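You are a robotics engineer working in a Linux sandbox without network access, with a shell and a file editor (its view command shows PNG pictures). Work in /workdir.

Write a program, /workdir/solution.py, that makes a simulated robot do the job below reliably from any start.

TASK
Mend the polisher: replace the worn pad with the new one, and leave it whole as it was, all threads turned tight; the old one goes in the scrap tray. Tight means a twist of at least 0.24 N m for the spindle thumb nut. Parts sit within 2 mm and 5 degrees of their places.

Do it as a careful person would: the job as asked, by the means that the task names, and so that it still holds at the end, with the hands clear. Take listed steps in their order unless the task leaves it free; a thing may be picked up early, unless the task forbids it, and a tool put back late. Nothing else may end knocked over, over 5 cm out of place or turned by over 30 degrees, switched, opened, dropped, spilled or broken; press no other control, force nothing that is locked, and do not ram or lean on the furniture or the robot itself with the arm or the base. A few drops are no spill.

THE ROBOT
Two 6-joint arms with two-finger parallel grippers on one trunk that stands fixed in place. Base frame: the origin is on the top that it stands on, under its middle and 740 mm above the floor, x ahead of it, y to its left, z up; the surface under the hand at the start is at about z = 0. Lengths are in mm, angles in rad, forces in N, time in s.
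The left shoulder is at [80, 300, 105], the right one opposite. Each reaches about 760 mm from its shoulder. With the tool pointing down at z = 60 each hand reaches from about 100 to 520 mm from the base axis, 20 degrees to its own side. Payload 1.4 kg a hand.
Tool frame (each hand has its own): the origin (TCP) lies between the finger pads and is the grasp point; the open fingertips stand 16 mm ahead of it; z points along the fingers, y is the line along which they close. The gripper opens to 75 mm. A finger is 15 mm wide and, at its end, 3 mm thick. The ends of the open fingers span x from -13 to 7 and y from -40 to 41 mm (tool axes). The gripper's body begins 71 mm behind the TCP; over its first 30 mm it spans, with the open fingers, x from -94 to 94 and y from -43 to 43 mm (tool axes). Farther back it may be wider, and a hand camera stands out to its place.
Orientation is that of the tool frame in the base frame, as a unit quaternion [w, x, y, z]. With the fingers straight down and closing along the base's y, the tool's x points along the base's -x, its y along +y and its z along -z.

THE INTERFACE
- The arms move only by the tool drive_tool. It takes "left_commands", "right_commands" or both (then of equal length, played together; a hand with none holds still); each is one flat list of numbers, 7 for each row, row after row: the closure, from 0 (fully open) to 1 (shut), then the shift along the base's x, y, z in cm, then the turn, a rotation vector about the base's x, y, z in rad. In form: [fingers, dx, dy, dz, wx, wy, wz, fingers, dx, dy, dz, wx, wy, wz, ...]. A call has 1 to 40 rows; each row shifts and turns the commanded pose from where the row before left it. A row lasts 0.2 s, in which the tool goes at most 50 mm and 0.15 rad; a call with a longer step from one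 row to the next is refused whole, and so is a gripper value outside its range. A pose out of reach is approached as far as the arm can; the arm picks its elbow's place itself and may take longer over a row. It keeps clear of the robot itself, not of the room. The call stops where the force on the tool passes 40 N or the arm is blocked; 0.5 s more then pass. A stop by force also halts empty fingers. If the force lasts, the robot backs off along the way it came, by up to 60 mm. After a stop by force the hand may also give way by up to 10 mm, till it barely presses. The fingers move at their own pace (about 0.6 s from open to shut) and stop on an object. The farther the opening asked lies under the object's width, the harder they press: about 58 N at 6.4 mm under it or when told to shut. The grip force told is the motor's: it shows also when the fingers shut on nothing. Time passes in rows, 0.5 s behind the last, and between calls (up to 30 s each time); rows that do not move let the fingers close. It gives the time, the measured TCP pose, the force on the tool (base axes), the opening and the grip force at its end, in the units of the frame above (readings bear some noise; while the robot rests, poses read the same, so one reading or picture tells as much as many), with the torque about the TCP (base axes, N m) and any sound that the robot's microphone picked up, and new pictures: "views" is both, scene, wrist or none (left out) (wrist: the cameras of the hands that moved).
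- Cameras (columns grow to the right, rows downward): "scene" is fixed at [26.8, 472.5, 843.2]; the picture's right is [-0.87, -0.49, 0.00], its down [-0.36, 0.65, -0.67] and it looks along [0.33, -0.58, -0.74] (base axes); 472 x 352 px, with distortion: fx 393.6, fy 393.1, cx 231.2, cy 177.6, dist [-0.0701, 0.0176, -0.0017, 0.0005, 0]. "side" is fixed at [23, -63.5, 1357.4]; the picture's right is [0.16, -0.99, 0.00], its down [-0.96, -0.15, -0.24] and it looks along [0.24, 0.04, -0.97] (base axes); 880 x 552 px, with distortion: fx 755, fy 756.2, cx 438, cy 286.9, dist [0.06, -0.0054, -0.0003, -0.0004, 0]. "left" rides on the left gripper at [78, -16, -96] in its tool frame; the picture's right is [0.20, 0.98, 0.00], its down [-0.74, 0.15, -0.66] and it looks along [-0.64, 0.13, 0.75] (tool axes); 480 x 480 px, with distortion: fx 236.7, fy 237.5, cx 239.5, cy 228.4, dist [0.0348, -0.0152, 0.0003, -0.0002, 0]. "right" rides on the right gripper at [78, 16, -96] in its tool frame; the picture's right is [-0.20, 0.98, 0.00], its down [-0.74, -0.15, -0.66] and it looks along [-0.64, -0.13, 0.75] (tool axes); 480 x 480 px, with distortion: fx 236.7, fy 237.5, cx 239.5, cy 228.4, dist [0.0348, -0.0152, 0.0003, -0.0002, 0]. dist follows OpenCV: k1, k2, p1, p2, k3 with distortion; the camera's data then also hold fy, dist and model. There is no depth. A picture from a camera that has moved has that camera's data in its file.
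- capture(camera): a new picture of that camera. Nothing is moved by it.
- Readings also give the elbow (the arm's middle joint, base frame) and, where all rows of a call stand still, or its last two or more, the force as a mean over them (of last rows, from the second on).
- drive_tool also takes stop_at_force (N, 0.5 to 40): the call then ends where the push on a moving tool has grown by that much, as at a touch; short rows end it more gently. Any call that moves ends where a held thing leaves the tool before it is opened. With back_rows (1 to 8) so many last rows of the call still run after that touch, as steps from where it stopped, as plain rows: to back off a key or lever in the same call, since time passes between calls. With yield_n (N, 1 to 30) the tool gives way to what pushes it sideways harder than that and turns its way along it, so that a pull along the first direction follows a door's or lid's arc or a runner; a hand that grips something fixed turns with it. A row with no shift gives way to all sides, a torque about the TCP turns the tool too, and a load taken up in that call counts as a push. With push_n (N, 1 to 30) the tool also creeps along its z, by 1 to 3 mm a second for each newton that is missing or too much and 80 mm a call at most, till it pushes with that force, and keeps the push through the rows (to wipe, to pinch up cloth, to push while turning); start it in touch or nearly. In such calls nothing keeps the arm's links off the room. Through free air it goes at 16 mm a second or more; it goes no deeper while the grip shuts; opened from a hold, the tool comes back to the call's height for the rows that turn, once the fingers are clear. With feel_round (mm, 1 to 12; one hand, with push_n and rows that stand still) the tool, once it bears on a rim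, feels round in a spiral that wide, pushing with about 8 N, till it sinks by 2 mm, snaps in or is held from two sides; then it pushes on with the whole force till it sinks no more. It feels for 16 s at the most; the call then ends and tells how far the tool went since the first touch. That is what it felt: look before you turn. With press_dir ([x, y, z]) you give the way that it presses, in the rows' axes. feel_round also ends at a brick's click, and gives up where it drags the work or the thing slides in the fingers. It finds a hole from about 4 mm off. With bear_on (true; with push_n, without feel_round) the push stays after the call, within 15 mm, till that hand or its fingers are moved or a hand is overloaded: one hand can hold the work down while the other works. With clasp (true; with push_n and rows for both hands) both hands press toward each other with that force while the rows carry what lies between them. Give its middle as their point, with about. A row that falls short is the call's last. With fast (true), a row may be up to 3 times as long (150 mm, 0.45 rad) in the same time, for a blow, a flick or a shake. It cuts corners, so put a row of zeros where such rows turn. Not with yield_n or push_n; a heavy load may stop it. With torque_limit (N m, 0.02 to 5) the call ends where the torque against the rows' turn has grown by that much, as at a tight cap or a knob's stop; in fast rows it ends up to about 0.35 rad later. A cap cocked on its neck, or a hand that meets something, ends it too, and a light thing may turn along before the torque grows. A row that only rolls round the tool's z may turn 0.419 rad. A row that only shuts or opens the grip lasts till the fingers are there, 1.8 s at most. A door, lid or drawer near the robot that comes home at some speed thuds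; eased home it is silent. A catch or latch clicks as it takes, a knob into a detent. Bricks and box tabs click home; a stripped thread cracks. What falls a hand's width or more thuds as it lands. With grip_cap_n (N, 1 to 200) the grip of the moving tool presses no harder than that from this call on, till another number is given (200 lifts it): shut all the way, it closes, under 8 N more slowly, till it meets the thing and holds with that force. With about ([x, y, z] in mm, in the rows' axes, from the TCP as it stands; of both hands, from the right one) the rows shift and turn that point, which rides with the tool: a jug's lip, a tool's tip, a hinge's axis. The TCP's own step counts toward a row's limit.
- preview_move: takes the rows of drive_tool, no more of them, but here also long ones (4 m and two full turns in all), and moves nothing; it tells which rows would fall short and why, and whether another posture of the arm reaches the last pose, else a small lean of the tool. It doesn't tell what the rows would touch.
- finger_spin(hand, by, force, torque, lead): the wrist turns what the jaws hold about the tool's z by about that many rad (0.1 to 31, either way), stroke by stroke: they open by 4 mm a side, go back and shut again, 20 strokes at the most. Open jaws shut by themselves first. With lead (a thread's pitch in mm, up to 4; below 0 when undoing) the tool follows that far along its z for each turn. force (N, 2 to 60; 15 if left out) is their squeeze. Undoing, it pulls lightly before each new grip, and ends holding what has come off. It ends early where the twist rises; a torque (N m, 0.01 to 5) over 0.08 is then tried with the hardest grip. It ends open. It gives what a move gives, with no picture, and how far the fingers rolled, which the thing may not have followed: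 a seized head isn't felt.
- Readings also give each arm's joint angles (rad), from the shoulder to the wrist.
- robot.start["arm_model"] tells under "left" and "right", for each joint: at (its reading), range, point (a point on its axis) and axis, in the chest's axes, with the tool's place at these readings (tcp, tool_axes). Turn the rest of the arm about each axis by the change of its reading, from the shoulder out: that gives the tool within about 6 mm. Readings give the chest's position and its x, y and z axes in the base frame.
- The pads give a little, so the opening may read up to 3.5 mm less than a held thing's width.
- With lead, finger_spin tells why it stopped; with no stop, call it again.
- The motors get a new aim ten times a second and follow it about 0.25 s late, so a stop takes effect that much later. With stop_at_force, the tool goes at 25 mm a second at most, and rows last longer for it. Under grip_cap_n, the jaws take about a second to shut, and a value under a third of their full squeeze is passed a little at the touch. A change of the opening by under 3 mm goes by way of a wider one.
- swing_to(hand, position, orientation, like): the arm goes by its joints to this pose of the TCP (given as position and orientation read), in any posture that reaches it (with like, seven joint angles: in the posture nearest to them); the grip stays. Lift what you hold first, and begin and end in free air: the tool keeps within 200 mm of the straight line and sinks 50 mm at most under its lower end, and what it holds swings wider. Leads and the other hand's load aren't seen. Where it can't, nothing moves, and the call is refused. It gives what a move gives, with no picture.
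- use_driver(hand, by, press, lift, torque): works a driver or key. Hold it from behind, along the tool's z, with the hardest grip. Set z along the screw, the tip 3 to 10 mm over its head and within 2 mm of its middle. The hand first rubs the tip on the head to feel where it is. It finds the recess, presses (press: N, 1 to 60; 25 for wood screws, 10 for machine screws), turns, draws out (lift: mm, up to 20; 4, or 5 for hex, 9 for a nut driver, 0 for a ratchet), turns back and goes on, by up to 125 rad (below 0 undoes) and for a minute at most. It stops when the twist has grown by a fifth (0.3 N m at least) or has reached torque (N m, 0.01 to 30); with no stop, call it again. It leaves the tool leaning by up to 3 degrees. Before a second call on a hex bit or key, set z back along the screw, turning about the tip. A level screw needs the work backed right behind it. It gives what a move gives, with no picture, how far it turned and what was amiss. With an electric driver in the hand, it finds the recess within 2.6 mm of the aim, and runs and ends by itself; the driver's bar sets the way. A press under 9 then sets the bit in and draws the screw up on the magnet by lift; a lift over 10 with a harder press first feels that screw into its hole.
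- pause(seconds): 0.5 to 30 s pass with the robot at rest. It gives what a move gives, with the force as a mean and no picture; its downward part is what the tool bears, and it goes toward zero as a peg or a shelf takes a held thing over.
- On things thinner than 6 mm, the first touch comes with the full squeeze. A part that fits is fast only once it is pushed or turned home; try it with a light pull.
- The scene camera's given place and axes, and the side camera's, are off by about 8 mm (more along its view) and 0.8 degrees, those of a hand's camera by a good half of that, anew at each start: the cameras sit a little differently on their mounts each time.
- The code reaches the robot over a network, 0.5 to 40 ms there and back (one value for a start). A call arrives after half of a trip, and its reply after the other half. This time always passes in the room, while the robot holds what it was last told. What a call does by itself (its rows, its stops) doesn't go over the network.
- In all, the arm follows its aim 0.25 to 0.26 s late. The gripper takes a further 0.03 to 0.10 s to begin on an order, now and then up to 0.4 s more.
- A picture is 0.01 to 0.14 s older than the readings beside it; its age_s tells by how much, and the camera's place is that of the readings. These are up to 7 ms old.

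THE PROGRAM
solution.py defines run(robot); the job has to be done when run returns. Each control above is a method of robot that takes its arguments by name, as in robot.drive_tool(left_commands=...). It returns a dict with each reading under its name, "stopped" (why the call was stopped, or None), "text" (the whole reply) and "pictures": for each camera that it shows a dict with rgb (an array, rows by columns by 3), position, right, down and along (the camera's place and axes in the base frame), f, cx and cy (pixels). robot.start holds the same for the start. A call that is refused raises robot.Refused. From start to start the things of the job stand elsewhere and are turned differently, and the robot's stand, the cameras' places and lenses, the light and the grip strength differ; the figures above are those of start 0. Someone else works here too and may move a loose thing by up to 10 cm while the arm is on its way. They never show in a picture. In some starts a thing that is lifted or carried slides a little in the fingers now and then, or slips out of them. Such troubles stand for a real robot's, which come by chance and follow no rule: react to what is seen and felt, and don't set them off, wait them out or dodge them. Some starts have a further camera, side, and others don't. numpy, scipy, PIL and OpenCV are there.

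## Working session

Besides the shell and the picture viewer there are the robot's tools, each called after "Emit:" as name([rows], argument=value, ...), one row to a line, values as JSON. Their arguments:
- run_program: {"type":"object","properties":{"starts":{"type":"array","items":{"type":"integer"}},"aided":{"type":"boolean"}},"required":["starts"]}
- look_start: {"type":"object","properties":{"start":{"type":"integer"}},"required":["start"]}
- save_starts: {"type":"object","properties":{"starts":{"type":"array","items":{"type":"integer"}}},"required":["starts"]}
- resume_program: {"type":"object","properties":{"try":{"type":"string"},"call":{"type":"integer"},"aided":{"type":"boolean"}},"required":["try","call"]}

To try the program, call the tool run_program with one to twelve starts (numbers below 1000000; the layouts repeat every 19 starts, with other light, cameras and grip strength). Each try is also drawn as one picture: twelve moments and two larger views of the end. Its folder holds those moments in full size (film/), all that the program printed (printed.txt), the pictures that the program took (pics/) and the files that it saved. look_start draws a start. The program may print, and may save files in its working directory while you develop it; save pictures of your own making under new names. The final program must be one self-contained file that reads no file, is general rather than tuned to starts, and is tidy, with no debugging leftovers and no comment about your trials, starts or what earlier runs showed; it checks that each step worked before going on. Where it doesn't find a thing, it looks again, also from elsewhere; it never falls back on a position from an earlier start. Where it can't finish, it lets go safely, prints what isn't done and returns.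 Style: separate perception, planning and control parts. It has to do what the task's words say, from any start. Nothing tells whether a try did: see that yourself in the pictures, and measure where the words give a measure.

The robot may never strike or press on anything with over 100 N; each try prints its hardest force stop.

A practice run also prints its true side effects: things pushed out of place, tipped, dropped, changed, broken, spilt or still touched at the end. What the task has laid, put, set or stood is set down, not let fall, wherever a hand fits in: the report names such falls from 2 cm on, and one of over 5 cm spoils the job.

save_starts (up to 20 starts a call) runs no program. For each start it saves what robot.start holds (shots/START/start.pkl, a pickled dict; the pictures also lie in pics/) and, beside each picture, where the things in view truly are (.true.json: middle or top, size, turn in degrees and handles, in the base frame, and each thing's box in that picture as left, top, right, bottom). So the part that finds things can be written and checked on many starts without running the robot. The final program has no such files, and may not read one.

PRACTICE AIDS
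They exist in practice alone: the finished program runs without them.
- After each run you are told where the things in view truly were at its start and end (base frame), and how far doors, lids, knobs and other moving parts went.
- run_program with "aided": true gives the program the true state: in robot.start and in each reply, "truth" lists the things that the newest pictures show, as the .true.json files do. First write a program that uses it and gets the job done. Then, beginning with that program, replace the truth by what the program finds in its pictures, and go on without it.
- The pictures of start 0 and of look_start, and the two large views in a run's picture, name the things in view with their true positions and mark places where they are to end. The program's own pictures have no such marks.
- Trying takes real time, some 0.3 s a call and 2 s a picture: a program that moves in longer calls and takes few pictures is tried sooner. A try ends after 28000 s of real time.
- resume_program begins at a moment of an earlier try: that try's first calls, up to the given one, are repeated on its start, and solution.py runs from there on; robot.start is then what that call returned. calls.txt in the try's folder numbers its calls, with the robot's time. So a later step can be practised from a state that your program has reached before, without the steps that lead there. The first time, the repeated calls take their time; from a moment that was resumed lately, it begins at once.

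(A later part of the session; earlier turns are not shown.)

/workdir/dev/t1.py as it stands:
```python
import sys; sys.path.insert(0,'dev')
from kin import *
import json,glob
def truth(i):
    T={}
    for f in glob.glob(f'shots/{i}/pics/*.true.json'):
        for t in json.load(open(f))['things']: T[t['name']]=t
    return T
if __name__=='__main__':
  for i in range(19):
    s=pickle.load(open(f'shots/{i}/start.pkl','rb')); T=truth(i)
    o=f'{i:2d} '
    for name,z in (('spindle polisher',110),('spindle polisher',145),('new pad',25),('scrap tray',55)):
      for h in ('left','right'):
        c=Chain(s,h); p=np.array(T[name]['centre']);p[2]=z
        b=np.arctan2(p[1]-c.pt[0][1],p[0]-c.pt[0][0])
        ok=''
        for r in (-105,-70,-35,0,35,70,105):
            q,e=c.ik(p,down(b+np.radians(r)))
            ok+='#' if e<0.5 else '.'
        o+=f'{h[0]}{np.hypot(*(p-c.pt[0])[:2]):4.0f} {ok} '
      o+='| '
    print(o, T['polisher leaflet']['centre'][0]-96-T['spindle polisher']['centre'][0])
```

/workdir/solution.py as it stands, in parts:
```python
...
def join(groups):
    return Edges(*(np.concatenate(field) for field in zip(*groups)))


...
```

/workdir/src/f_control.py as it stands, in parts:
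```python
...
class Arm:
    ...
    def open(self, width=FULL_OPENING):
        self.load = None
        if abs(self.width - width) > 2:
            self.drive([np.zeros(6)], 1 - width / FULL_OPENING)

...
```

```bash
cd /workdir; cat src/g_job.py; cat dev/spy.py dev/build.py
```

```text
# =============================================================================
# The job
# =============================================================================

class Bench:
    """Where the things are, kept in step with the planner's room."""

    def __init__(self, planner):
        self.tracker, self.room = planner.tracker, planner.room
        self.stack = {part: part.seat for part in (WORN_PAD, FLANGE, NUT)}
        self.lying = {}
        self.tray = self.board = None

    def on_axis(self, height):
        return at_height(self.tracker.polisher()[:3, 3], height)

    def foot(self, part):
        return self.on_axis(self.stack[part]) if part in self.stack else self.lying.get(part)

    def forget(self, part):
        self.stack.pop(part, None)
        self.lying.pop(part, None)
        self.room.solids.pop(part.name, None)

    def note_part(self, part, foot):
        self.forget(part)
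        if length(foot - self.on_axis(foot[2])) < 6 and foot[2] > HOUSING.top:
            self.stack[part] = foot[2]
        else:
            self.lying[part] = foot
            self.room.put(part.name, foot, radius=part.radius, top=foot[2] + part.height)

    def note_polisher(self):
        middle = self.on_axis(0)
        self.room.put(HOUSING.name, middle, self.tracker.state[2], np.subtract(HOUSING.half, 8), 8, HOUSING.top + 1)
        self.room.put("stack", middle, radius=28, top=SPINDLE_TIP)
        self.room.depths[HOUSING.name] = middle[0] + HOUSING.half[0] + 1

    def note_tray(self, place):
        self.tray = upright(place * FLAT, place[2])
        self.room.put(TRAY.name, place, place[2], np.subtract(TRAY.half, 2), top=TRAY.top, hollow=True)
        self.room.put("tray floor", place, place[2], TRAY.half, top=-20)
        self.room.depths[TRAY.name] = place[0] + TRAY.half[0] + 6

    def note_neighbour(self, place):
        self.room.put(NEIGHBOUR.name, place, 0, NEIGHBOUR.half, 8, NEIGHBOUR.top + 5)

    def note_board(self, middle):
        self.board = middle * FLAT
        self.room.put("board", middle, radius=70, top=BOARD_TOP)

    def in_tray(self, points, margin=0.0):
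        return (np.abs(carry(inverse(self.tray), points)[..., :2]) < np.subtract(TRAY.half, 3 + margin)).all(-1)

    def feet_around(self, middle, reach, pitch=2.5):
        """Points at which a loose part could stand, on whatever lies under them."""
        feet = middle * FLAT + grid(around(reach, pitch), around(reach, pitch), [0])
        feet = feet[(length(feet - middle * FLAT) <= reach) & (feet[:, 0] > 20) & (feet[:, 0] < self.room.shelf + 30)]
        if self.board is not None:
            feet[length(feet - self.board) < 56, 2] = BOARD_TOP
        if self.tray is not None:
            feet[self.in_tray(feet), 2] = TRAY_FLOOR
        feet[(np.abs(carry(inverse(self.tracker.polisher()), feet)[:, :2]) < HOUSING.half).all(1), 2] = HOUSING.top
        return feet


class Job:
    """The steps of the repair. Each looks before it acts and checks what it has done."""

    def __init__(self, robot):
        self.robot = robot
        self.tracker = Tracker(robot.start)
        self.planner = Planner(self.tracker)
        self.bench = Bench(self.planner)
        self.arms = {side: Arm(robot, self.planner, side) for side in SIDES}
        self.working = None
        self.overviews = []

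    # ---- Hands ----

    def use(self, side):
        """Draw the other hand back and return this one."""
        if self.working and self.working.side != side:
            self.withdraw(self.working)
        self.working = self.arms[side]
        return self.working

    def withdraw(self, arm):
        arm.rise()
        arm.swing(self.planner.rest(arm.side))

    def hover(self, arm, hold, foot, yaw):
        arm.rise()
        arm.swing(tool_for(hold, at_height(foot, CARRY_HEIGHT), yaw))

    # ---- Looking ----

    def look(self, arm, needs_polisher=False):
        """A picture from the hand; the housing in it refines the hand's pose."""
        picture = arm.picture()
        covers = [part_points(part, height) for part, height in self.bench.stack.items()]
        covers.append(np.vstack([circle(8) * 18 + UP * NEW_PAD.seat, circle(8) * 5 + UP * SPINDLE_TIP]))
        if arm.load:
            covers.append(carry(inverse(self.tracker.polisher()) @ arm.pose @ arm.hold, part_points(arm.load) * 1.1))
        if self.tracker.observe(picture, arm.side, covers):
            self.bench.note_polisher()
        elif needs_polisher:
            raise Mishap("the polisher isn't seen where it was")
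        return picture

    def fixed_views(self):
        cameras = [name for name in ("side", "scene") if name in self.robot.start["pictures"]]
        return [Picture(self.robot.capture(camera=name)["pictures"][name]) for name in cameras]

    def hand_views(self, spot=None):
        """Pictures from above, one viewpoint after another: of the given spot, then of the whole bench."""
        for side in sorted(SIDES, key=lambda side: 0 if spot is None else length(spot - self.arms[side].chain.base)):
            mirror = np.sign(self.arms[side].chain.base[1])
            spots = [np.array([x, y * mirror, 0.0]) for x, y in ((300, 230), (330, 80), (190, 120), (220, -30))]
            for middle, turn in [(spot, turn) for turn in (0, 0.7, -0.7) if spot is not None] + [(s, 0) for s in spots]:
                view = self.planner.viewpoint(side, middle, turn)
                if view is not None:
                    arm = self.use(side)
                    arm.rise()
                    arm.swing(view)
                    yield arm

    def survey(self):
        """Find the polisher, the tray and the new pad, and learn how each hand truly stands."""
        for arm in self.arms.values():
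            first, first_width = Picture(self.robot.start["pictures"][arm.side]), arm.width
            arm.move(raised(arm.pose, 12))
            self.withdraw(arm)
            arm.open()
            self.tracker.mounts[arm.side] = fit_mount(
                [first, Picture(self.robot.capture(camera=arm.side)["pictures"][arm.side])],
                [first_width, arm.width], self.tracker.mounts[arm.side])
        fixed = self.fixed_views()
        self.tracker.guess_polisher(self.find_block(HOUSING, fixed))
        self.bench.note_polisher()
        for side in SIDES[::-1]:
            self.calibrate(side)
        for picture in fixed:
            self.align(picture)
        self.overviews += fixed
        self.bench.note_tray(self.find_block(TRAY, self.overviews))
        neighbour = self.best_block(NEIGHBOUR, self.overviews)
        if neighbour is not None:
            self.bench.note_neighbour(neighbour)
        self.bench.note_board(self.find(NEW_PAD, fixed + self.overviews))

    def calibrate(self, side):
        """Look at the polisher from two viewpoints."""
        seen = 0
        for turn in (0, 0.5, -0.5, 0.25, -0.25):
            view = self.planner.viewpoint(side, self.bench.on_axis(0), turn * np.sign(self.arms[side].chain.base[1]))
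            if view is not None and seen < 2:
                arm = self.use(side)
                arm.swing(view)
                try:
                    self.overviews.append(self.look(arm, needs_polisher=True))
                    seen += 1
                except Mishap:
                    continue
        if not seen:
            raise Unfinished(f"the {side} hand's camera doesn't find the polisher")

    def align(self, picture):
        """Shift a fixed camera so that it sees the polisher where the hands found it."""
        apart = [(self.tracker.state[:3] - place) * FLAT for _, place in find_blocks(picture, HOUSING)]
        picture.camera[:3, 3] += min([gap for gap in apart if length(gap) < 60], key=length, default=0)

    def best_block(self, block, pictures):
        """The box's place in the picture that shows it best; drawings of it on the shelf lie farther off."""
        found = [min([box for box in find_blocks(picture, block) if box[0] > 0.25], key=lambda box: box[1][0], default=(0, None))
                 for picture in pictures]
        return max(found, key=lambda box: box[0])[1]

    def find_block(self, block, pictures):
        place = self.best_block(block, pictures)
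        views = self.hand_views()
        while place is None:
            arm = next(views, None)
            if arm is None:
                raise Unfinished(f"the {block.name} is nowhere to be seen")
            place = self.best_block(block, [arm.picture()])
        return place

    def spot(self, part, picture, middle, reach):
        """Look for a part in one picture, on the spindle and around a point; note and return its foot."""
        feet = self.bench.feet_around(middle, reach)
        for other, foot in self.bench.lying.items():
            if other is not part:
                feet = feet[length((feet - foot) * FLAT) > other.radius + part.radius - 6]
        feet = feet[length(feet - self.bench.on_axis(HOUSING.top)) > COLLAR_RADIUS]
        foot = find_part(picture, part, feet)
        if foot is not None:
            self.bench.note_part(part, foot)
        return foot

    def find(self, part, pictures=(), near=None):
        """Look for a part all over the bench."""
        self.bench.forget(part)
        middle = np.array([260.0, 0, 0])
        for picture in pictures:
            if self.spot(part, picture, middle, 400) is not None:
                return self.bench.foot(part)
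        for arm in self.hand_views(near):
            picture = self.look(arm)
            if self.on_spindle(part, picture) or self.spot(part, picture, middle, 400) is not None:
                return self.bench.foot(part)
        raise Unfinished(f"the {part.name} is nowhere to be seen")

    def on_spindle(self, part, picture):
        """Whether the part is seen on the spindle, above what is there already; notes its height."""
        low = max([NEW_PAD.seat] + [other.seat + other.height for other in self.bench.stack if other is not part])
        foot = find_part(picture, part, np.array([self.bench.on_axis(z) for z in np.arange(low, SPINDLE_TIP - 3, 1.5)]))
        if foot is None or length(foot - self.bench.on_axis(foot[2])) > 4:
            return False
        self.bench.note_part(part, foot)
        return True

    def look_at_load(self, arm, picture):
        """See how the held part sits in the fingers now."""
        frame, share = fit_part(picture, arm.load, arm.pose @ arm.hold, spread(1.5, 0.5, 1.5, 0.01, 0.03, 0.001), (9, 6, 4, 3, 2, 2))
        if share > 0.5:
            arm.hold = inverse(arm.pose) @ frame

    # ---- Picking and placing ----

    def grasp(self, part, plan):
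        """Take hold of a part; False if it isn't where the plan expects it."""
        arm, planned = self.use(plan.side), self.bench.foot(part)
        arm.rise()
        arm.open(opening_for(part))
        self.hover(arm, plan.hold, planned, plan.source_yaw)

        def tool(height):
            return raised(tool_for(plan.hold, self.bench.foot(part), plan.source_yaw), height)

        if part in self.bench.stack:
            self.look(arm, needs_polisher=True)
        else:
            for height, reach in ((65, 125), (part.height + 6, 25)):
                arm.settle(tool(height), tries=1)
                foot = self.spot(part, self.look(arm), planned, reach)
                if foot is None:
                    self.find(part, near=planned)
                if foot is None or length((foot - planned) * FLAT) > 15:
                    return False
        arm.settle(tool(0), tolerance=1.2)
        seen = inverse(arm.pose) @ upright(self.bench.foot(part), plan.source_yaw)
        arm.shut()
        if not arm.grips(part):
            arm.open(opening_for(part))
            raise Mishap(f"the fingers didn't close on the {part.name}")
        arm.load, arm.hold = part, nudge(plan.hold, step_between(plan.hold, seen) * [1, 0, 1, 0, 1, 0])
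        self.bench.forget(part)
        return True

    def lower(self, arm, height):
        """Lower the load till it bears on something, at most a little under the given height of its foot."""
        depth = arm.foot[2] - height + 4
        while arm.press_down(depth) < 2.5 and arm.foot[2] > height - 8:
            depth = 3

    def set_down(self, arm, foot, yaw):
        part = arm.load
        self.hover(arm, arm.hold, foot, yaw)
        self.look_at_load(arm, self.look(arm))
        arm.settle(tool_for(arm.hold, foot + UP * 6, yaw), tolerance=2.5, tries=2)
        self.lower(arm, foot[2])
        foot = at_height(arm.foot, foot[2])
        arm.open(2 * part.radius + 12)
        self.bench.note_part(part, foot)
        arm.rise()

    def put_on_spindle(self, arm, yaw):
        part = arm.load
        self.hover(arm, arm.hold, self.bench.on_axis(0), yaw)
        for aside in ((0, 0), (1.8, 0), (-1.8, 0), (0, 1.5), (0, -1.5), (3.4, 0), (-3.4, 0)):
            for attempt in range(4):
                self.look_at_load(arm, self.look(arm, needs_polisher=True))
                target = tool_for(arm.hold, carry(upright(self.bench.on_axis(SPINDLE_TIP + 4), yaw), (*aside, 0)), yaw)
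                if attempt and arm.miss(target) < 0.8:
                    break
                arm.settle(target)
            arm.press_down(arm.foot[2] - SPINDLE_TIP + 7)
            if arm.foot[2] < SPINDLE_TIP - 3:
                break
            arm.move(target)
        else:
            raise Mishap(f"the {part.name} doesn't go over the spindle")
        seat = THREAD_TOP if part is NUT else part.seat
        self.lower(arm, seat)
        arm.open(opening_for(part))
        self.bench.note_part(part, self.bench.on_axis(seat))
        arm.rise()

    def tray_spots(self):
        middle = at_height(self.bench.tray[:3, 3], TRAY_FLOOR)
        return [middle - (15, 0, 0), middle]

    def shift(self, part, goals, tilt_cost):
        """Carry a part to one of the goals."""
        while True:
            plan = self.planner.transfer(part, self.bench.foot(part), goals, tilt_cost)
            if plan is None:
                raise Unfinished(f"no hand can carry the {part.name} to its place")
            if self.grasp(part, plan):
                break
        arm = self.arms[plan.side]
        if plan.goal[2] > HOUSING.top:
            self.put_on_spindle(arm, plan.goal_yaw)
        else:
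            self.set_down(arm, plan.goal, plan.goal_yaw)

    # ---- The thread ----

    def stroke_path(self, stroke, yaws, rise):
        return self.planner.joints(stroke.side, [tool_for(stroke.hold, self.bench.on_axis(NUT.seat + rise), yaw) for yaw in yaws])

    def reach_nut(self, stroke, yaw, rise):
        arm = self.use(stroke.side)
        arm.rise()
        arm.open(opening_for(NUT))
        self.hover(arm, stroke.hold, self.bench.on_axis(0), yaw)
        self.look(arm, needs_polisher=True)
        arm.settle(tool_for(stroke.hold, self.bench.on_axis(NUT.seat + rise), yaw), tolerance=1.2)
        return arm

    def wind(self, arm, path, turn, **options):
        first = self.planner.joints(arm.side, [arm.aimed])
        arm.aim = arm.chain.forward(path[-1])[0]
        arm.drive(arm.rows(np.vstack([first, path[1:]]), turn=turn), fast=turn > 0.15, **options)

    def unscrew(self):
        """Turn the nut till a light pull lifts it; it is then in the fingers."""
        stroke = self.planner.stroke()
        if stroke is None:
            raise Unfinished("no hand can turn the nut")
        arm, rise = self.reach_nut(stroke, stroke.yaws[0], 0), 0.0
        sweep = stroke.yaws[-1] - stroke.yaws[0]
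        for count in range(int(70 / sweep)):
            arm.shut(45 if count == 0 else 30)
            if not arm.grips(NUT):
                raise Mishap("the fingers didn't close on the nut")
            rise = min(rise + THREAD_PITCH * sweep / (2 * np.pi), THREAD_TOP - NUT.seat)
            self.wind(arm, self.stroke_path(stroke, stroke.yaws, rise), 0.28)
            before, level = arm.pose, arm.aim
            arm.move(raised(level, 12), bearing_on=True)
            if arm.pose[2, 3] - before[2, 3] > 5:
                arm.load, arm.hold, arm.aim = NUT, inverse(before) @ upright(self.bench.on_axis(THREAD_TOP), stroke.yaws[-1]), None
                self.bench.forget(NUT)
                return arm
            arm.move(level, bearing_on=True)
            arm.open(opening_for(NUT))
            self.wind(arm, self.stroke_path(stroke, stroke.yaws[::-1], rise), 0.32)
        raise Unfinished("the nut doesn't come off its thread")

    def mend(self):
        self.survey()
        arm = self.unscrew()
        _, spot, yaw = self.planner.best_goal(arm.side, arm.hold, NUT, self.planner.free_spots(NUT, self.overviews))
        self.set_down(arm, spot, yaw)
        self.shift(FLANGE, self.planner.free_spots(FLANGE, self.overviews), 3)
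        self.shift(WORN_PAD, self.tray_spots(), 1)
        for part in (NEW_PAD, FLANGE, NUT):
            self.shift(part, [self.bench.on_axis(part.seat)], 4)


def run(robot):
    Job(robot).mend()
# ---- dev only: logging, replay of an earlier try's calls
import pickle as _pk, traceback as _tb, functools as _ft, time as _time, os as _os
np.set_printoptions(precision=1, suppress=True, linewidth=200)
_LOG=[]; _TXT=[]; REPLAY=globals().get('REPLAY')
def say(*a): _TXT.append(' '.join(str(x) for x in a))
class Spy:
    def __init__(s,robot):
        s.r=robot; s.Refused=getattr(robot,'Refused',RuntimeError); s.start=robot.start; s.old=[]; s.truth={}; s.t=0
        if REPLAY:
            L=_pk.load(open(f'/workdir/runs/{REPLAY[0]}/log.pkl','rb')); s.start=L[0][2]; s.old=L[1:REPLAY[1]+1]
        _LOG.append(('start',{},s.start))
    def __getattr__(s,name):
        def call(**k):
            if s.old:
                n,_,o=s.old.pop(0); assert n==name,(len(_LOG),n,name)
            else: o=getattr(s.r,name)(**k)
            _LOG.append((name,k,o)); s.t=o.get('time_s',s.t)
            for t in o.get('truth',[]): s.truth[t['name']]=t
            if name=='drive_tool':
                h='left' if 'left_commands' in k else 'right'; R=np.reshape(k[h+'_commands'],(-1,7))
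                say(f"      #{len(_LOG)-1} t={s.t} {h[0]} n={len(R)} c={R[0,0]:.2f} d={R[:,1:4].sum(0)*10} w={R[:,6].sum():.2f} p={o[h+'_position']} F={o[h+'_ft_force']} Mz={o[h+'_moment'][2]} W={o[h+'_width']}",o['stopped'] or '',*[l for l in o['text'].split('\n') if 'sound' in l.lower() or 'heard' in l.lower()])
            else: say(f"      #{len(_LOG)-1} {name} {k}",[(t['name'][-5:],t['centre'],t['tilt']) for t in o.get('truth',[]) if t['name'] in('spindle thumb nut','clamp flange','worn pad','new pad')] or '')
            return o
        return call
def _short(v):
    if isinstance(v,Part) or isinstance(v,Block): return v.name
    if isinstance(v,Arm): return v.side
    if isinstance(v,Transfer): return f"<{v.side} c{v.cost:.1f} tilt{np.arccos(min(1,-v.hold[2,2])):.2f} {v.source_yaw:.1f}>{v.goal_yaw:.1f} {v.goal}>"
    if isinstance(v,Stroke): return f"<{v.side} tilt{np.arccos(min(1,-v.hold[2,2])):.2f} {v.yaws[0]:.1f}..{v.yaws[-1]:.1f}>"
    if isinstance(v,np.ndarray): return str(v) if v.size<=6 else (str(v[:3,3]) if v.shape==(4,4) else '')
    if isinstance(v,(float,np.floating)): return f'{v:.2f}'
    if isinstance(v,(int,str,bool,np.bool_)) or v is None: return str(v)
    return ''
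def _wrap(cls,name,pre=False,extra=None):
    if not hasattr(cls,name): return
    f=getattr(cls,name)
    @_ft.wraps(f)
    def g(s,*a,**k):
        if pre: say(f'== {name}',*map(_short,a))
        st=extra(s,a,None) if extra else None
        try: r=f(s,*a,**k)
        except (Mishap,Unfinished) as e:
            if not getattr(e,'said',0): say('!!',name,repr(e)); e.said=1
            raise
        if not pre: say(f'   {name}',*map(_short,a),'->',_short(r),extra(s,a,st) if extra else '')
        return r
    setattr(cls,name,g)
_D=[1,1,1,57.3,57.3,57.3]
_fo=fit_outline
def fit_outline(*a):
    fit_outline.last=_fo(*a); return fit_outline.last
def _obs(s,a,st):
    now=inverse(s.polisher())@s.tool(a[1])
    return now if st is None else f'share {fit_outline.last.share:.2f} moved {step_between(st,now)*_D} pol {s.state[:2]}'
def _load(s,a,st):
    arm=a[0]
    return arm.hold if st is None else f'share {fit_outline.last.share:.2f} moved {step_between(st,arm.hold)*_D} foot-axis {arm.foot-s.bench.on_axis(0)}'
_wrap(Tracker,'observe',extra=_obs); _wrap(Job,'look_at_load',extra=_load)
_wrap(Arm,'settle',extra=lambda s,a,st:0 if st is None else f'miss {step_between(s.pose,a[0])*_D}')
_wrap(Arm,'press_down',extra=lambda s,a,st:0 if st is None else f'foot {s.foot if s.load else None}')
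for _n in('transfer','stroke'): _wrap(Planner,_n)
for _n in('best_block','spot','on_spindle'): _wrap(Job,_n,extra=lambda s,a,st:0 if st is None else f'share {fit_outline.last.share:.2f}')
for _n in('survey','calibrate','find','grasp','set_down','put_on_spindle','shift','unscrew','screw_on','withdraw','recover','give_up','inspect'): _wrap(Job,_n,pre=True)
_ji=Job.__init__
def _init(s,robot): _ji(s,robot); Job.it=s
Job.__init__=_init
_run=run
def run(robot):
    spy=Spy(robot); t0=_time.process_time()
    try:
        _run(spy)
        if 'experiment' in globals(): experiment(Job.it,spy)
    except Exception: say(_tb.format_exc()); print(_tb.format_exc()[-700:])
    finally:
        _pk.dump(_LOG,open('log.pkl','wb')); open('trace.txt','w').write('\n'.join(_TXT)+'\n')
        print('cpu',round(_time.process_time()-t0),*[l[:150] for l in _TXT if l.startswith('!!')][:4],sep='\n')
"""usage: build.py [dev-file ...]  -> solution.py = src/*.py (+ dev files appended)"""
import glob,sys
def source(): return ''.join(open(f).read() for f in sorted(glob.glob('/workdir/src/*.py')))
if __name__=='__main__':
    open('/workdir/solution.py','w').write(source()+''.join('\n\n'+open(f'/workdir/dev/{f}.py').read() for f in sys.argv[1:]))
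```

```bash
cd /workdir; cut -c1-230 runs/007_start1/trace.txt; tail -32 runs/007_start4/trace.txt | cut -c1-230; tail -32 runs/007_start10/trace.txt | cut -c1-230
```

```text
== survey
      #1 t=1.1 r n=2 c=0.00 d=[-0. -0. 12.] w=-0.00 p=[297.8, -243.1, 135.5] F=[0.1, 0.6, -1.5] Mz=-0.01 W=75.0 
== withdraw right
      #2 t=2.1 r n=2 c=0.00 d=[-0.  -0.   7.5] w=-0.00 p=[298.2, -243.8, 143.8] F=[-0.6, -0.4, -2.4] Mz=0.0 W=75.0 
      #3 t=3.9 r n=6 c=0.00 d=[-69.8 -80.2  32.8] w=-0.15 p=[228.8, -323.0, 178.2] F=[0.6, 2.0, 3.5] Mz=-0.1 W=75.0 
      #4 capture {'camera': 'right'} [('w pad', [143.0, -131.0, 21.0], 0), ('lange', [171.0, 17.0, 97.0], 0), ('b nut', [171.0, 17.0, 109.0], 0), ('n pad', [171.0, 17.0, 81.0], 0)]
      #5 t=5.5 l n=2 c=0.00 d=[-0.  0. 12.] w=0.00 p=[305.9, 297.5, 136.2] F=[-4.8, 0.7, -3.7] Mz=-0.01 W=75.0 
== withdraw left
      #6 t=6.4 l n=2 c=0.00 d=[-0.  -0.   6.8] w=0.00 p=[305.5, 297.7, 143.4] F=[0.1, -0.3, -0.8] Mz=-0.01 W=75.0 
      #7 t=8.2 l n=6 c=0.00 d=[-77.1  26.5  33.2] w=0.14 p=[230.3, 323.1, 177.8] F=[1.9, 2.1, 3.0] Mz=-0.08 W=75.0 
      #8 capture {'camera': 'left'} [('w pad', [143.0, -131.0, 21.0], 0), ('lange', [171.0, 17.0, 97.0], 0), ('b nut', [171.0, 17.0, 109.0], 0), ('n pad', [171.0, 17.0, 81.0], 0)]
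      #9 capture {'camera': 'side'} [('w pad', [143.0, -131.0, 21.0], 0), ('lange', [171.0, 17.0, 97.0], 0), ('b nut', [171.0, 17.0, 109.0], 0), ('n pad', [171.0, 17.0, 81.0], 0)]
      #10 capture {'camera': 'scene'} [('w pad', [143.0, -131.0, 21.0], 0), ('lange', [171.0, 17.0, 97.0], 0), ('b nut', [171.0, 17.0, 109.0], 0), ('n pad', [171.0, 17.0, 81.0], 0)]
   best_block polisher  -> [170.9  20.7  -0. ] share 0.77
== calibrate left
      #11 t=13.5 l n=11 c=0.00 d=[ -60.8 -298.9   -0.9] w=-1.33 p=[171.1, 23.5, 176.9] F=[-0.3, 3.2, -2.1] Mz=0.01 W=75.0 
      #12 capture {'camera': 'left'} [('w pad', [143.0, -131.0, 21.0], 0), ('lange', [171.0, 17.0, 97.0], 0), ('b nut', [171.0, 17.0, 109.0], 0), ('n pad', [171.0, 17.0, 81.0], 0)]
   observe  left  -> True share 1.00 moved [ 5.6 14.5 -2.4  3.5 -0.3 -2.1] pol [165.4  19.4]
      #13 t=15.6 l n=5 c=0.00 d=[ -9.  -15.    2.8] w=0.47 p=[160.9, 10.0, 179.2] F=[-0.2, 1.4, -1.7] Mz=-0.03 W=75.0 
      #14 capture {'camera': 'left'} [('w pad', [143.0, -131.0, 21.0], 0), ('lange', [171.0, 17.0, 97.0], 0), ('b nut', [171.0, 17.0, 109.0], 0), ('n pad', [171.0, 17.0, 81.0], 0)]
   observe  left  -> True share 1.00 moved [-1.  -0.3 -0.7  0.2 -0.  -0. ] pol [166.5  19.4]
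== calibrate right
== withdraw left
      #15 t=18.5 l n=10 c=0.00 d=[ 79.  310.7   2.9] w=0.87 p=[238.4, 319.6, 182.6] F=[-0.3, 2.4, -2.2] Mz=-0.04 W=75.0 
      #16 t=21.5 r n=12 c=0.00 d=[-63.2 338.9  -0.6] w=1.39 p=[164.8, 14.5, 176.7] F=[-0.9, -2.1, -0.5] Mz=0.05 W=75.0 
      #17 capture {'camera': 'right'} [('w pad', [143.0, -131.0, 21.0], 0), ('lange', [171.0, 17.0, 97.0], 0), ('b nut', [171.0, 17.0, 109.0], 0), ('n pad', [171.0, 17.0, 81.0], 0)]
   observe  right  -> True share 1.00 moved [-3.9 -3.4 -1.4 -1.   0.2  0.3] pol [167.8  19.5]
      #18 t=23.5 r n=5 c=0.00 d=[2.9 5.8 1.5] w=-0.51 p=[169.2, 21.0, 177.4] F=[-2.0, -5.4, -4.2] Mz=0.04 W=75.0 
      #19 capture {'camera': 'right'} [('w pad', [143.0, -131.0, 21.0], 0), ('lange', [171.0, 17.0, 97.0], 0), ('b nut', [171.0, 17.0, 109.0], 0), ('n pad', [171.0, 17.0, 81.0], 0)]
   observe  right  -> True share 1.00 moved [-2.6  1.  -0.3  0.1 -0.1  0.3] pol [168.7  19.9]
   best_block scrap tray  -> [317.  165.5   1.6] share 1.00
   best_block neighbouring appliance  -> [ 332.9 -259.2    0. ] share 1.00
== find new pad 
   spot new pad  [260.   0.   0.] 400 -> [ 144.  -129.8   -3.3] share 1.00
== unscrew
   stroke -> <right tilt0.10 -0.8..3.2> 
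      #20 t=30.1 r n=1 c=0.29 d=[0. 0. 0.] w=0.00 p=[167.9, 21.2, 177.8] F=[0.3, -1.8, -1.7] Mz=-0.03 W=53.0 
      #21 t=33.3 r n=13 c=0.29 d=[  5.3   1.  -29.8] w=-1.50 p=[173.8, 21.7, 149.4] F=[0.1, 3.0, 0.5] Mz=-0.04 W=53.0 
      #22 capture {'camera': 'right'} [('w pad', [143.0, -131.0, 21.0], 0), ('lange', [171.0, 17.0, 97.0], 0), ('b nut', [171.0, 17.0, 109.0], 0), ('n pad', [171.0, 17.0, 81.0], 0)]
   observe  right  -> True share 1.00 moved [ 0.9  3.1  0.5  0.3 -0.3 -0.1] pol [167.8  18.8]
      #23 t=35.0 r n=5 c=0.29 d=[ -2.4  -2.  -27. ] w=0.01 p=[171.3, 19.9, 122.4] F=[-1.1, 0.0, 0.5] Mz=-0.03 W=53.0 
   settle [167.4  19.2 121.4] -> None miss [ 0.1  0.2  0.1  0.1  0.3 -0. ]
      #24 t=36.5 r n=1 c=1.00 d=[0. 0. 0.] w=0.00 p=[170.7, 19.7, 122.3] F=[0.1, -0.1, 0.6] Mz=-0.01 W=30.1 
      #25 t=40.3 r n=16 c=1.00 d=[1.6 0.7 0.6] w=4.00 p=[169.3, 20.7, 123.5] F=[-2.1, -0.2, -0.2] Mz=-0.08 W=29.9 
      #26 t=41.2 r n=2 c=1.00 d=[-0. -0. 12.] w=0.00 p=[169.6, 19.8, 124.0] F=[-0.4, -4.7, -5.0] Mz=-0.02 W=29.9 
      #27 t=42.2 r n=2 c=1.00 d=[  0.   0. -12.] w=-0.00 p=[169.6, 20.9, 123.3] F=[-1.2, -0.8, 1.0] Mz=-0.08 W=29.9 
      #28 t=43.1 r n=1 c=0.29 d=[0. 0. 0.] w=0.00 p=[170.0, 20.7, 123.0] F=[-0.4, 0.9, 0.7] Mz=-0.03 W=53.0 
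      #29 t=46.5 r n=14 c=0.29 d=[-0.8 -0.3  0.4] w=-4.00 p=[172.8, 22.3, 121.1] F=[0.5, 1.1, 1.6] Mz=0.05 W=53.0 
      #30 t=47.9 r n=1 c=1.00 d=[0. 0. 0.] w=0.00 p=[171.6, 20.0, 121.4] F=[2.0, 4.4, 2.2] Mz=0.02 W=33.7 
!! unscrew Mishap("the fingers didn't close on the nut")
Traceback (most recent call last):
  File "solution.py", line 1394, in run
    _run(spy)
    ~~~~^^^^^
  File "solution.py", line 1321, in run
    Job(robot).mend()
    ~~~~~~~~~~~~~~~^^
  File "solution.py", line 1311, in mend
    arm = self.unscrew()
  File "solution.py", line 1364, in g
    try: r=f(s,*a,**k)
           ~^^^^^^^^^^
  File "solution.py", line 1295, in unscrew
    raise Mishap("the fingers didn't close on the nut")
<run_path>.Mishap: the fingers didn't close on the nut

   stroke -> <right tilt0.45 -0.9..1.3> 
      #20 t=31.7 r n=1 c=0.29 d=[0. 0. 0.] w=0.00 p=[321.0, -94.6, 173.9] F=[0.1, -0.2, 0.6] Mz=-0.03 W=53.0 
      #21 t=34.2 r n=9 c=0.29 d=[ -1.9   4.3 -31.8] w=-1.02 p=[318.3, -89.0, 142.6] F=[-1.2, -1.6, -0.1] Mz=0.03 W=53.0 
      #22 capture {'camera': 'right'} [('w pad', [216.0, -240.0, 21.0], 0), ('lange', [323.0, -98.0, 97.0], 0), ('b nut', [323.0, -98.0, 109.0], 0), ('n pad', [323.0, -98.0, 81.0], 0)]
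   observe  right  -> True share 0.99 moved [-3.   0.7 -0.8 -0.2 -0.  -0. ] pol [ 325.5 -100.6]
      #23 t=36.1 r n=6 c=0.29 d=[  0.2  -4.2 -24.7] w=-0.01 p=[318.8, -92.3, 119.6] F=[1.8, 1.7, 1.4] Mz=0.0 W=53.0 
      #24 t=37.8 r n=6 c=0.29 d=[-0.2 -0.5 -1.8] w=-0.00 p=[318.0, -92.9, 116.3] F=[-1.3, -0.2, 0.2] Mz=-0.01 W=53.0 
   settle [321.5 -96.  121.7] -> None miss [ 0.6  0.1  1.4  0.1 -0.1  0.1]
      #25 t=39.2 r n=1 c=1.00 d=[0. 0. 0.] w=0.00 p=[317.6, -91.9, 118.3] F=[-2.0, 0.4, 1.0] Mz=0.02 W=30.7 
      #26 t=41.8 r n=10 c=1.00 d=[  4.8 -10.9   2.4] w=2.21 p=[321.4, -102.6, 121.3] F=[-4.9, -1.5, -0.8] Mz=-0.08 W=30.7 
      #27 t=42.7 r n=2 c=1.00 d=[ 0.1  0.1 12. ] w=0.00 p=[322.0, -102.6, 121.8] F=[-3.1, 0.3, -6.6] Mz=-0.03 W=30.7 
      #28 t=43.7 r n=2 c=1.00 d=[ -0.1  -0.1 -12. ] w=-0.00 p=[321.9, -102.6, 121.5] F=[1.6, 2.3, 2.3] Mz=0.03 W=30.7 
      #29 t=45.0 r n=1 c=0.29 d=[0. 0. 0.] w=0.00 p=[321.5, -102.1, 121.6] F=[0.4, 1.5, -0.2] Mz=-0.03 W=52.7 
      #30 t=47.4 r n=9 c=0.29 d=[-3.8 10.1 -2.7] w=-2.21 p=[319.9, -94.9, 116.4] F=[2.0, 2.3, 2.1] Mz=0.02 W=52.7 
      #31 t=49.0 r n=1 c=1.00 d=[0. 0. 0.] w=0.00 p=[319.6, -94.4, 116.2] F=[-0.7, 0.1, 0.6] Mz=0.04 W=33.8 
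!! unscrew Mishap("the fingers didn't close on the nut")
Traceback (most recent call last):
  File "solution.py", line 1394, in run
    _run(spy)
    ~~~~^^^^^
  File "solution.py", line 1321, in run
    Job(robot).mend()
    ~~~~~~~~~~~~~~~^^
  File "solution.py", line 1311, in mend
    arm = self.unscrew()
  File "solution.py", line 1364, in g
    try: r=f(s,*a,**k)
           ~^^^^^^^^^^
  File "solution.py", line 1295, in unscrew
    raise Mishap("the fingers didn't close on the nut")
<run_path>.Mishap: the fingers didn't close on the nut

== unscrew
   stroke -> <left tilt0.00 -2.5..1.4> 
== withdraw right
      #20 t=32.7 r n=15 c=0.00 d=[ -57.4 -461.8    1.5] w=-0.73 p=[227.7, -328.2, 178.4] F=[0.7, 1.7, 1.7] Mz=-0.05 W=74.9 
      #21 t=33.6 l n=1 c=0.29 d=[0. 0. 0.] w=0.00 p=[230.9, 328.5, 177.7] F=[0.7, 0.2, -0.6] Mz=0.02 W=53.1 
      #22 t=38.4 l n=21 c=0.29 d=[  58.9 -202.1  -32.3] w=-2.62 p=[288.6, 126.4, 144.6] F=[-2.4, 1.9, -1.3] Mz=-0.05 W=53.1 
      #23 capture {'camera': 'left'} [('w pad', [321.0, -121.0, 21.0], 0), ('lange', [287.0, 131.0, 97.0], 0), ('b nut', [287.0, 131.0, 109.0], 0), ('n pad', [287.0, 131.0, 81.0], 0)]
   observe  left  -> True share 1.00 moved [ 2.7 -0.5 -0.  -0.1 -0.2  0.3] pol [288.4 135.9]
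      #24 t=40.3 l n=6 c=0.29 d=[ -1.1  -1.5 -24.3] w=-0.02 p=[288.4, 124.0, 122.9] F=[-0.4, -0.6, 1.2] Mz=0.01 W=53.1 
      #25 t=41.5 l n=40 c=0.29 d=[-30.2  21.3  10.2] w=-5.43 p=[290.3, 115.2, 121.0] F=[-1.7, 1.4, -0.2] Mz=0.03 W=53.1 
      #26 t=42.2 l n=11 c=0.29 d=[ 29.5 -20.4 -12.7] w=-0.84 p=[289.9, 114.6, 121.0] F=[0.1, 0.2, 0.0] Mz=0.0 W=53.1 
      #27 t=42.9 l n=40 c=0.29 d=[-15.3  24.8  13.5] w=-5.55 p=[289.6, 114.5, 121.0] F=[0.5, 0.1, 0.3] Mz=0.07 W=53.1 
      #28 t=43.6 l n=8 c=0.29 d=[ 13.3 -14.3 -14.2] w=-0.44 p=[289.5, 114.2, 120.9] F=[1.0, 1.3, -0.7] Mz=0.0 W=53.1 
   settle [287.6 135.4 121. ] -> None miss [-2.2 10.6 -0.6 -1.3 -0.5 17.4]
      #29 t=49.1 l n=1 c=1.00 d=[0. 0. 0.] w=0.00 p=[286.3, 122.3, 119.9] F=[-1.2, 4.0, -1.9] Mz=-0.09 W=33.3 
!! unscrew Mishap("the fingers didn't close on the nut")
Traceback (most recent call last):
  File "solution.py", line 1394, in run
    _run(spy)
    ~~~~^^^^^
  File "solution.py", line 1321, in run
    Job(robot).mend()
    ~~~~~~~~~~~~~~~^^
  File "solution.py", line 1311, in mend
    arm = self.unscrew()
  File "solution.py", line 1364, in g
    try: r=f(s,*a,**k)
           ~^^^^^^^^^^
  File "solution.py", line 1295, in unscrew
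    raise Mishap("the fingers didn't close on the nut")
<run_path>.Mishap: the fingers didn't close on the nut
```

```bash
cd /workdir; ls runs/007_start1 runs/007_start1/film runs/007_start1/pics; cat runs/007_start1/printed.txt | tail -5; cat dev/mont.py; cat dev/u3.py; cat dev/u4.py
```

```text
runs/007_start1:
calls.txt
film
film.png
log.pkl
pics
printed.txt
solution.py
trace.txt

runs/007_start1/film:
00_0s.png
01_5s.png
02_9s.png
03_9s.png
04_16s.png
05_22s.png
06_30s.png
07_36s.png
08_42s.png
09_42s.png
10_48s.png
11_48s.png

runs/007_start1/pics:
000_left.json
000_left.png
000_right.json
000_right.png
000_scene.json
000_scene.png
000_side.json
000_side.png
004_right.json
004_right.png
009_left.json
009_left.png
010_side.json
010_side.png
011_scene.json
011_scene.png
013_left.json
013_left.png
016_left.json
016_left.png
020_right.json
020_right.png
022_right.json
022_right.png
026_right.json
026_right.png
<run_path>.Mishap: the fingers didn't close on the nut

cpu
11
!! unscrew Mishap("the fingers didn't close on the nut")
import sys
from PIL import Image, ImageDraw
def mont(files,out,cols=4,crop=None,scale=1,labels=True):
    ims=[]
    for f in files:
        im=Image.open(f).convert('RGB') if isinstance(f,str) else Image.fromarray(f)
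        if crop: im=im.crop(crop)
        if scale!=1: im=im.resize((int(im.width*scale),int(im.height*scale)),Image.BICUBIC)
        if labels and isinstance(f,str): ImageDraw.Draw(im).text((2,2),'/'.join(f.split('/')[-3::2]),fill=(255,0,255))
        ims.append(im)
    w=max(i.width for i in ims);h=max(i.height for i in ims)
    W=Image.new('RGB',(min(cols,len(ims))*w,-(-len(ims)//cols)*h))
    for j,im in enumerate(ims): W.paste(im,((j%cols)*w,(j//cols)*h))
    W.save(out)
import sys,pickle,time,glob; sys.path.insert(0,'dev')
import build; exec(build.source())
from t1 import truth
def tilt_of(hold): return round(float(np.arccos(min(1,-hold[2,2]))),2)
for i in (0,1,4,10,11,12,18):
    st=pickle.load(open(f'shots/{i}/start.pkl','rb'));T=truth(i);t0=time.time()
    tr=Tracker(st);pl=Planner(tr);R=pl.room
    c,t,n=(np.array(T[k]['centre'])*FLAT for k in('spindle polisher','scrap tray','new pad'));n[2]=8
    tr.guess_polisher([c[0],c[1],np.radians(T['spindle polisher']['yaw'])])
    R.put('polisher',c,tr.state[2],(57,57),8,52);R.put('stack',c,radius=27,top=116)
    R.put('tray',t,np.radians(T['scrap tray']['yaw']),(59,54),top=30,hollow=True);R.put('tray floor',t,np.radians(T['scrap tray']['yaw']),(59,54),top=0)
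    R.put('new pad',n,radius=26,top=33);R.put('board',n,radius=70,top=0)
    R.put('teal',np.array(T['red plug']['centre'])+[110,22,0],half=(52,52),top=105)
    R.depths={'p':c[0]+66,'t':t[0]+66}
    s=pl.stroke();o=f'{i:2d} stroke {s.side[0]} t{tilt_of(s.hold)} {s.yaws[0]:.1f}..{s.yaws[-1]:.1f} ({s.yaws[-1]-s.yaws[0]:.1f})'
    spots=pl.free_spots(FLANGE,[Picture(st['pictures']['side'])]);o+=f' spots{len(spots)}'
    for name,part,src,goals,tc in(('park',FLANGE,at_height(c,93),spots,4),('tray',WORN_PAD,at_height(c,68),[at_height(t,4)-[17,0,0],at_height(t,4)],1),('new',NEW_PAD,n,[at_height(c,68)],3)):
        x=pl.transfer(part,src,goals,tc)
        o+=f' | {name} '+(f'{x.side[0]} c{x.cost:.1f} t{tilt_of(x.hold)} {x.source_yaw:.1f}>{x.goal_yaw:.1f}'+(f' {np.round(x.goal-c)[:2]}' if name=='park' else '') if x else 'NONE')
    o+=' view '+''.join('-' if pl.viewpoint(s,c) is None else str(int(length((pl.viewpoint(s,c)[:3,3]-c)[:2])))+' ' for s in SIDES)
    print(o,round(time.time()-t0,1),flush=True)
print([np.round(pl.joints(s,[pl.rest(s)]),2) for s in SIDES])
# offline test of find_part on run 006 + fixed start pictures
import sys,pickle,time; sys.path.insert(0,'dev')
import build; exec(build.source())
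from t1 import truth
for i in range(19):
    st=pickle.load(open(f'shots/{i}/start.pkl','rb'));T=truth(i);t0=time.time();o=f'{i} '
    for cam in('scene','side'):
        feet=grid(np.arange(60,T['scrap tray']['centre'][0]+96,2.5),np.arange(-400,400,2.5),[0])
        f=find_part(Picture(st['pictures'][cam]),NEW_PAD,feet)
        o+=str(None if f is None else np.round(f-T['new pad']['centre']))
    print(o,round(time.time()-t0,1))
st=pickle.load(open('shots/1/start.pkl','rb'));tr=Tracker(st);h='right'
L=pickle.load(open('runs/006_start1/log.pkl','rb'));os=[st]+[o for t,_,o in L if t=='new0' and 'truth' in o][-1:]
tr.mounts[h]=fit_mount([Picture(o['pictures'][h]) for o in os],[o[h+'_width'] for o in os],tr.mounts[h]);tr.guess_polisher([171,17,0]);tr.covariance[:2,:2]=np.eye(2)*.25
for t,_,o in L:
    tr.note(o)
    if h in o.get('pictures',{}):
        p=Picture(o['pictures'][h]);p.open=p.without([carry(inverse(tr.mounts[h]),c) for c in gripper_covers(o[h+'_width'])]);p.camera=tr.tool(h)@tr.mounts[h]
        b=tr.tool(h);ok=tr.observe(p,h,[part_points(WORN_PAD,68),part_points(FLANGE,93)]);s=f'{t:12s} {ok!s:5} {np.round(tr.tool(h)[:3,3]-b[:3,3],1)}'
        feet=grid(np.arange(60,420,2.5),np.arange(-300,300,2.5),[0])
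        for part,n in((NUT,'spindle thumb nut'),(FLANGE,'clamp flange'),(WORN_PAD,'worn pad')):
            f=find_part(p,part,feet);c=[x for x in o['truth'] if x['name']==n][0]['centre']
            s+=f' | {n[-5:]} '+('-' if c[2]>20 else '')+str(None if f is None else np.round(f+UP*part.height/2-c,1))
        print(s)
```

View /workdir/runs/007_start1/film.png

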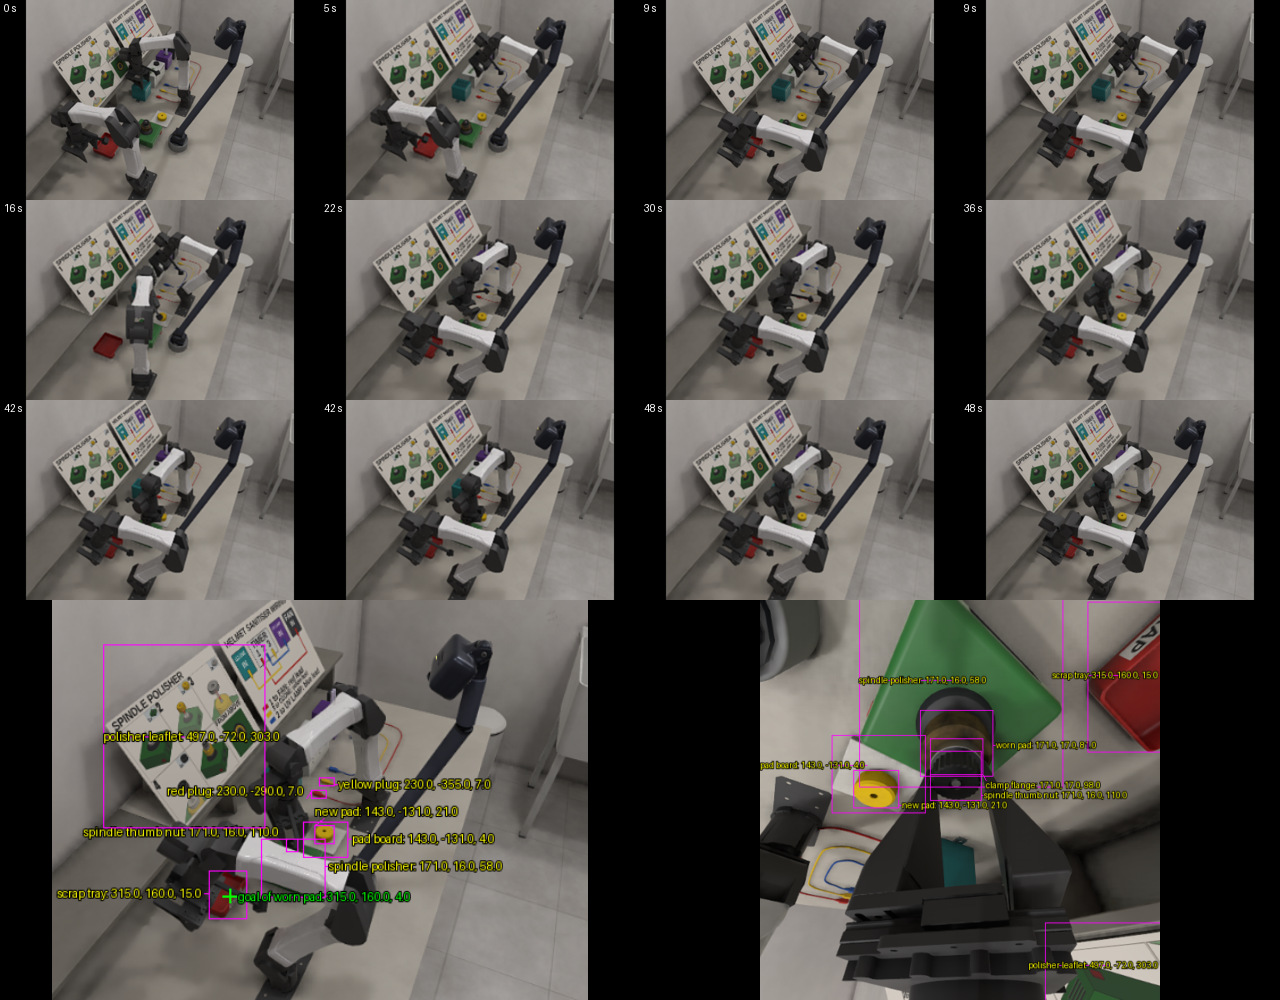

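```bash
cd /workdir; sed -n 1,8p runs/007_start1/calls.txt | cut -c1-150; tail -12 runs/007_start1/calls.txt | cut -c1-150; python - <<'E'
import pickle
L=pickle.load(open('runs/007_start1/log.pkl','rb'))
print(L[24][2]['text']); print(L[24][2].keys()); print([t for t in L[22][2]['truth'] if 'nut' in t['name']]); print(L[25][2].get('truth'))
print(L[0][2]['arm_model']['right']['range'], L[24][2]['right_joint angles'])
E
```

```text
1 1.1 s drive_tool
2 2.1 s drive_tool
3 3.9 s drive_tool
4 3.9 s capture
5 5.5 s drive_tool
6 6.4 s drive_tool
7 8.2 s drive_tool
8 8.3 s capture
19 23.6 s capture
20 30.1 s drive_tool
21 33.3 s drive_tool
22 33.3 s capture
23 35.0 s drive_tool
24 36.5 s drive_tool
25 40.3 s drive_tool
26 41.2 s drive_tool
27 42.2 s drive_tool
28 43.1 s drive_tool
29 46.5 s drive_tool
30 47.9 s drive_tool
time_s: 36.5
left_position: [238.4, 319.9, 182.4]
left_orientation: [0.276, -0.073, 0.958, 0.007]
left_ft_force: [-0.4, 0.9, 0.4]
left_mean force: [0.17, 0.52, 0.11]
left_moment: [-0.02, 0.01, 0.01]
left_width: 75.0
left_gripper_force: 0.1
left_joint angles: [-0.131, -0.667, 0.0, 2.082, 1.168, 1.555, 0.026]
left_elbow: [-82.0, 280.9, 312.0]
right_position: [170.7, 19.7, 122.3]
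right_orientation: [0.044, 0.37, 0.928, -0.015]
right_ft_force: [0.1, -0.1, 0.6]
right_mean force: [0.1, -0.01, 1.09]
right_moment: [0.0, 0.01, -0.01]
right_width: 30.1
right_gripper_force: 49.4
right_joint angles: [1.159, 0.216, 0.0, 1.583, 1.37, 1.66, 1.918]
right_elbow: [91.1, -230.1, 363.0]
right joints allow a turn about the tool's z of: [0.0, -4.189]
chest position: [0.1, 0.1, 104.9]
chest axes: [[1.0, 0.0, 0.0], [0.0, 1.0, 0.0], [0.0, 0.0, 1.0]]
dict_keys(['stopped', 'text', 'time_s', 'left_position', 'left_orientation', 'left_ft_force', 'left_mean force', 'left_moment', 'left_width', 'left_gripper_force', 'left_joint angles', 'left_elbow', 'right_position', 'right_orientation', 'right_ft_force', 'right_mean force', 'right_moment', 'right_width', 'right_gripper_force', 'right_joint angles', 'right_elbow', "right joints allow a turn about the tool's z of", 'chest position', 'chest axes', 'truth', 'pictures'])
[{'name': 'spindle thumb nut', 'centre': [171.0, 17.0, 109.0], 'size': [32.0, 32.0, 14.0], 'yaw': -91.0, 'tilt': 0, 'foot_top_z': [102.0, 116.0]}]
[{'name': 'spindle polisher', 'centre': [171.0, 16.0, 58.0], 'size': [130.0, 130.0, 116.0], 'yaw': -91.0, 'tilt': 0, 'foot_top_z': [0.0, 116.0]}, {'name': 'new pad', 'centre': [143.0, -131.0, 21.0], 'size': [52.0, 52.0, 25.0], 'yaw': -91.0, 'tilt': 0, 'foot_top_z': [8.0, 33.0]}, {'name': 'clamp flange', 'centre': [171.0, 16.0, 98.0], 'size': [36.0, 36.0, 9.0], 'yaw': -91.0, 'tilt': 0, 'foot_top_z': [93.0, 102.0]}, {'name': 'spindle thumb nut', 'centre': [171.0, 16.0, 110.0], 'size': [32.0, 32.0, 14.0], 'yaw': 139.0, 'tilt': 0, 'foot_top_z': [103.0, 117.0]}, {'name': 'worn pad', 'centre': [171.0, 16.0, 81.0], 'size': [52.0, 52.0, 25.0], 'yaw': -91.0, 'tilt': 0, 'foot_top_z': [68.0, 93.0]}, {'name': 'scrap', 'top': [315.0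, 160.0, 4.0], 'size': [114.0, 104.0], 'yaw': -90.0}, {'name': 'pad board', 'centre': [143.0, -131.0, 4.0], 'size': [100.0, 100.0, 8.0], 'yaw': -91.0, 'tilt': 0, 'foot_top_z': [0.0, 8.0]}, {'name': 'scrap tray', 'centre': [315.0, 160.0, 15.0], 'size': [120.0, 110.0, 30.0], 'yaw': -90.0, 'tilt': 0, 'foot_top_z': [0.0, 30.0]}, {'name': 'red plug', 'centre': [230.0, -290.0, 7.0], 'size': [14.0, 14.0, 50.0], 'yaw': 90.0, 'tilt': 90, 'foot_top_z': [0.0, 14.0]}, {'name': 'polisher leaflet', 'centre': [497.0, -72.0, 303.0], 'size': [420.0, 193.0, 265.0], 'yaw': -90.0, 'tilt': 0, 'foot_top_z': [170.0, 435.0]}, {'name': 'yellow plug', 'centre': [230.0, -355.0, 7.0], 'size': [14.0, 14.0, 50.0], 'yaw': 90.0, 'tilt': 90, 'foot_top_z': [0.0, 14.0]}]
[[-2.58309, 3.01942], [-1.53589, 2.05949], [0.0, 0.0], [0.03491, 3.05433], [-1.53589, 1.53589], [0.03491, 3.10669], [-2.05949, 2.05949]] [1.159, 0.216, 0.0, 1.583, 1.37, 1.66, 1.918]
```

```bash
cd /workdir; cat > dev/e6.py <<'E'
import numpy as np, pickle
def run(robot):
    T=[]; st={'c':1.0}
    def go(tag,rows,c=None,**k):
        if c is not None: st['c']=c
        o=robot.drive_tool(right_commands=[float(v) for r in rows for v in [st['c'],*r]],**k)
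        tr={t['name']:t for t in o['truth']}; n=tr.get('spindle thumb nut',{}); p=tr.get('spindle polisher',{})
        snd=[l for l in o['text'].split('\n') if l.split(':')[0] not in o and ':' in l and 'allow' not in l]
        T.append(f"{tag} t={o['time_s']} w={sum(r[5] for r in rows):.3f} J6={o['right_joint angles'][6]} Mz={o['right_moment'][2]} W={o['right_width']} G={o['right_gripper_force']} z={o['right_position'][2]} nut={n.get('yaw')} {n.get('centre')} pol={p.get('yaw')} {o['stopped'] or ''} {snd}")
        open('trace.txt','w').write('\n'.join(T)+'\n')
        return o
    W=lambda a:[0,0,0,0,0,a]
    go('open',[W(0)],0.29)
    go('turn',[[0,0,0.025,0,0,0.14]]*14)
    go('shut',[W(0)],1.0,grip_cap_n=30)
    for i in range(14): go('undo',[W(0.025)])
    go('undo',[W(0.1)]*4)
    for i in range(6): go('do',[W(-0.1)])
    for i in range(12):
        o=go('do',[W(-0.025)])
        if o['right_moment'][2]>0.45: break
    for cap in (6,10,15,22,30):
        go('open',[W(0)],0.4)
        go('back',[W(0.1)]*4)
        go(f'shut{cap}',[W(0)],1.0,grip_cap_n=cap)
        for i in range(5): go('do',[W(-0.04)]*2)
E
cp dev/e6.py solution.py
```

```text
(no output)
```

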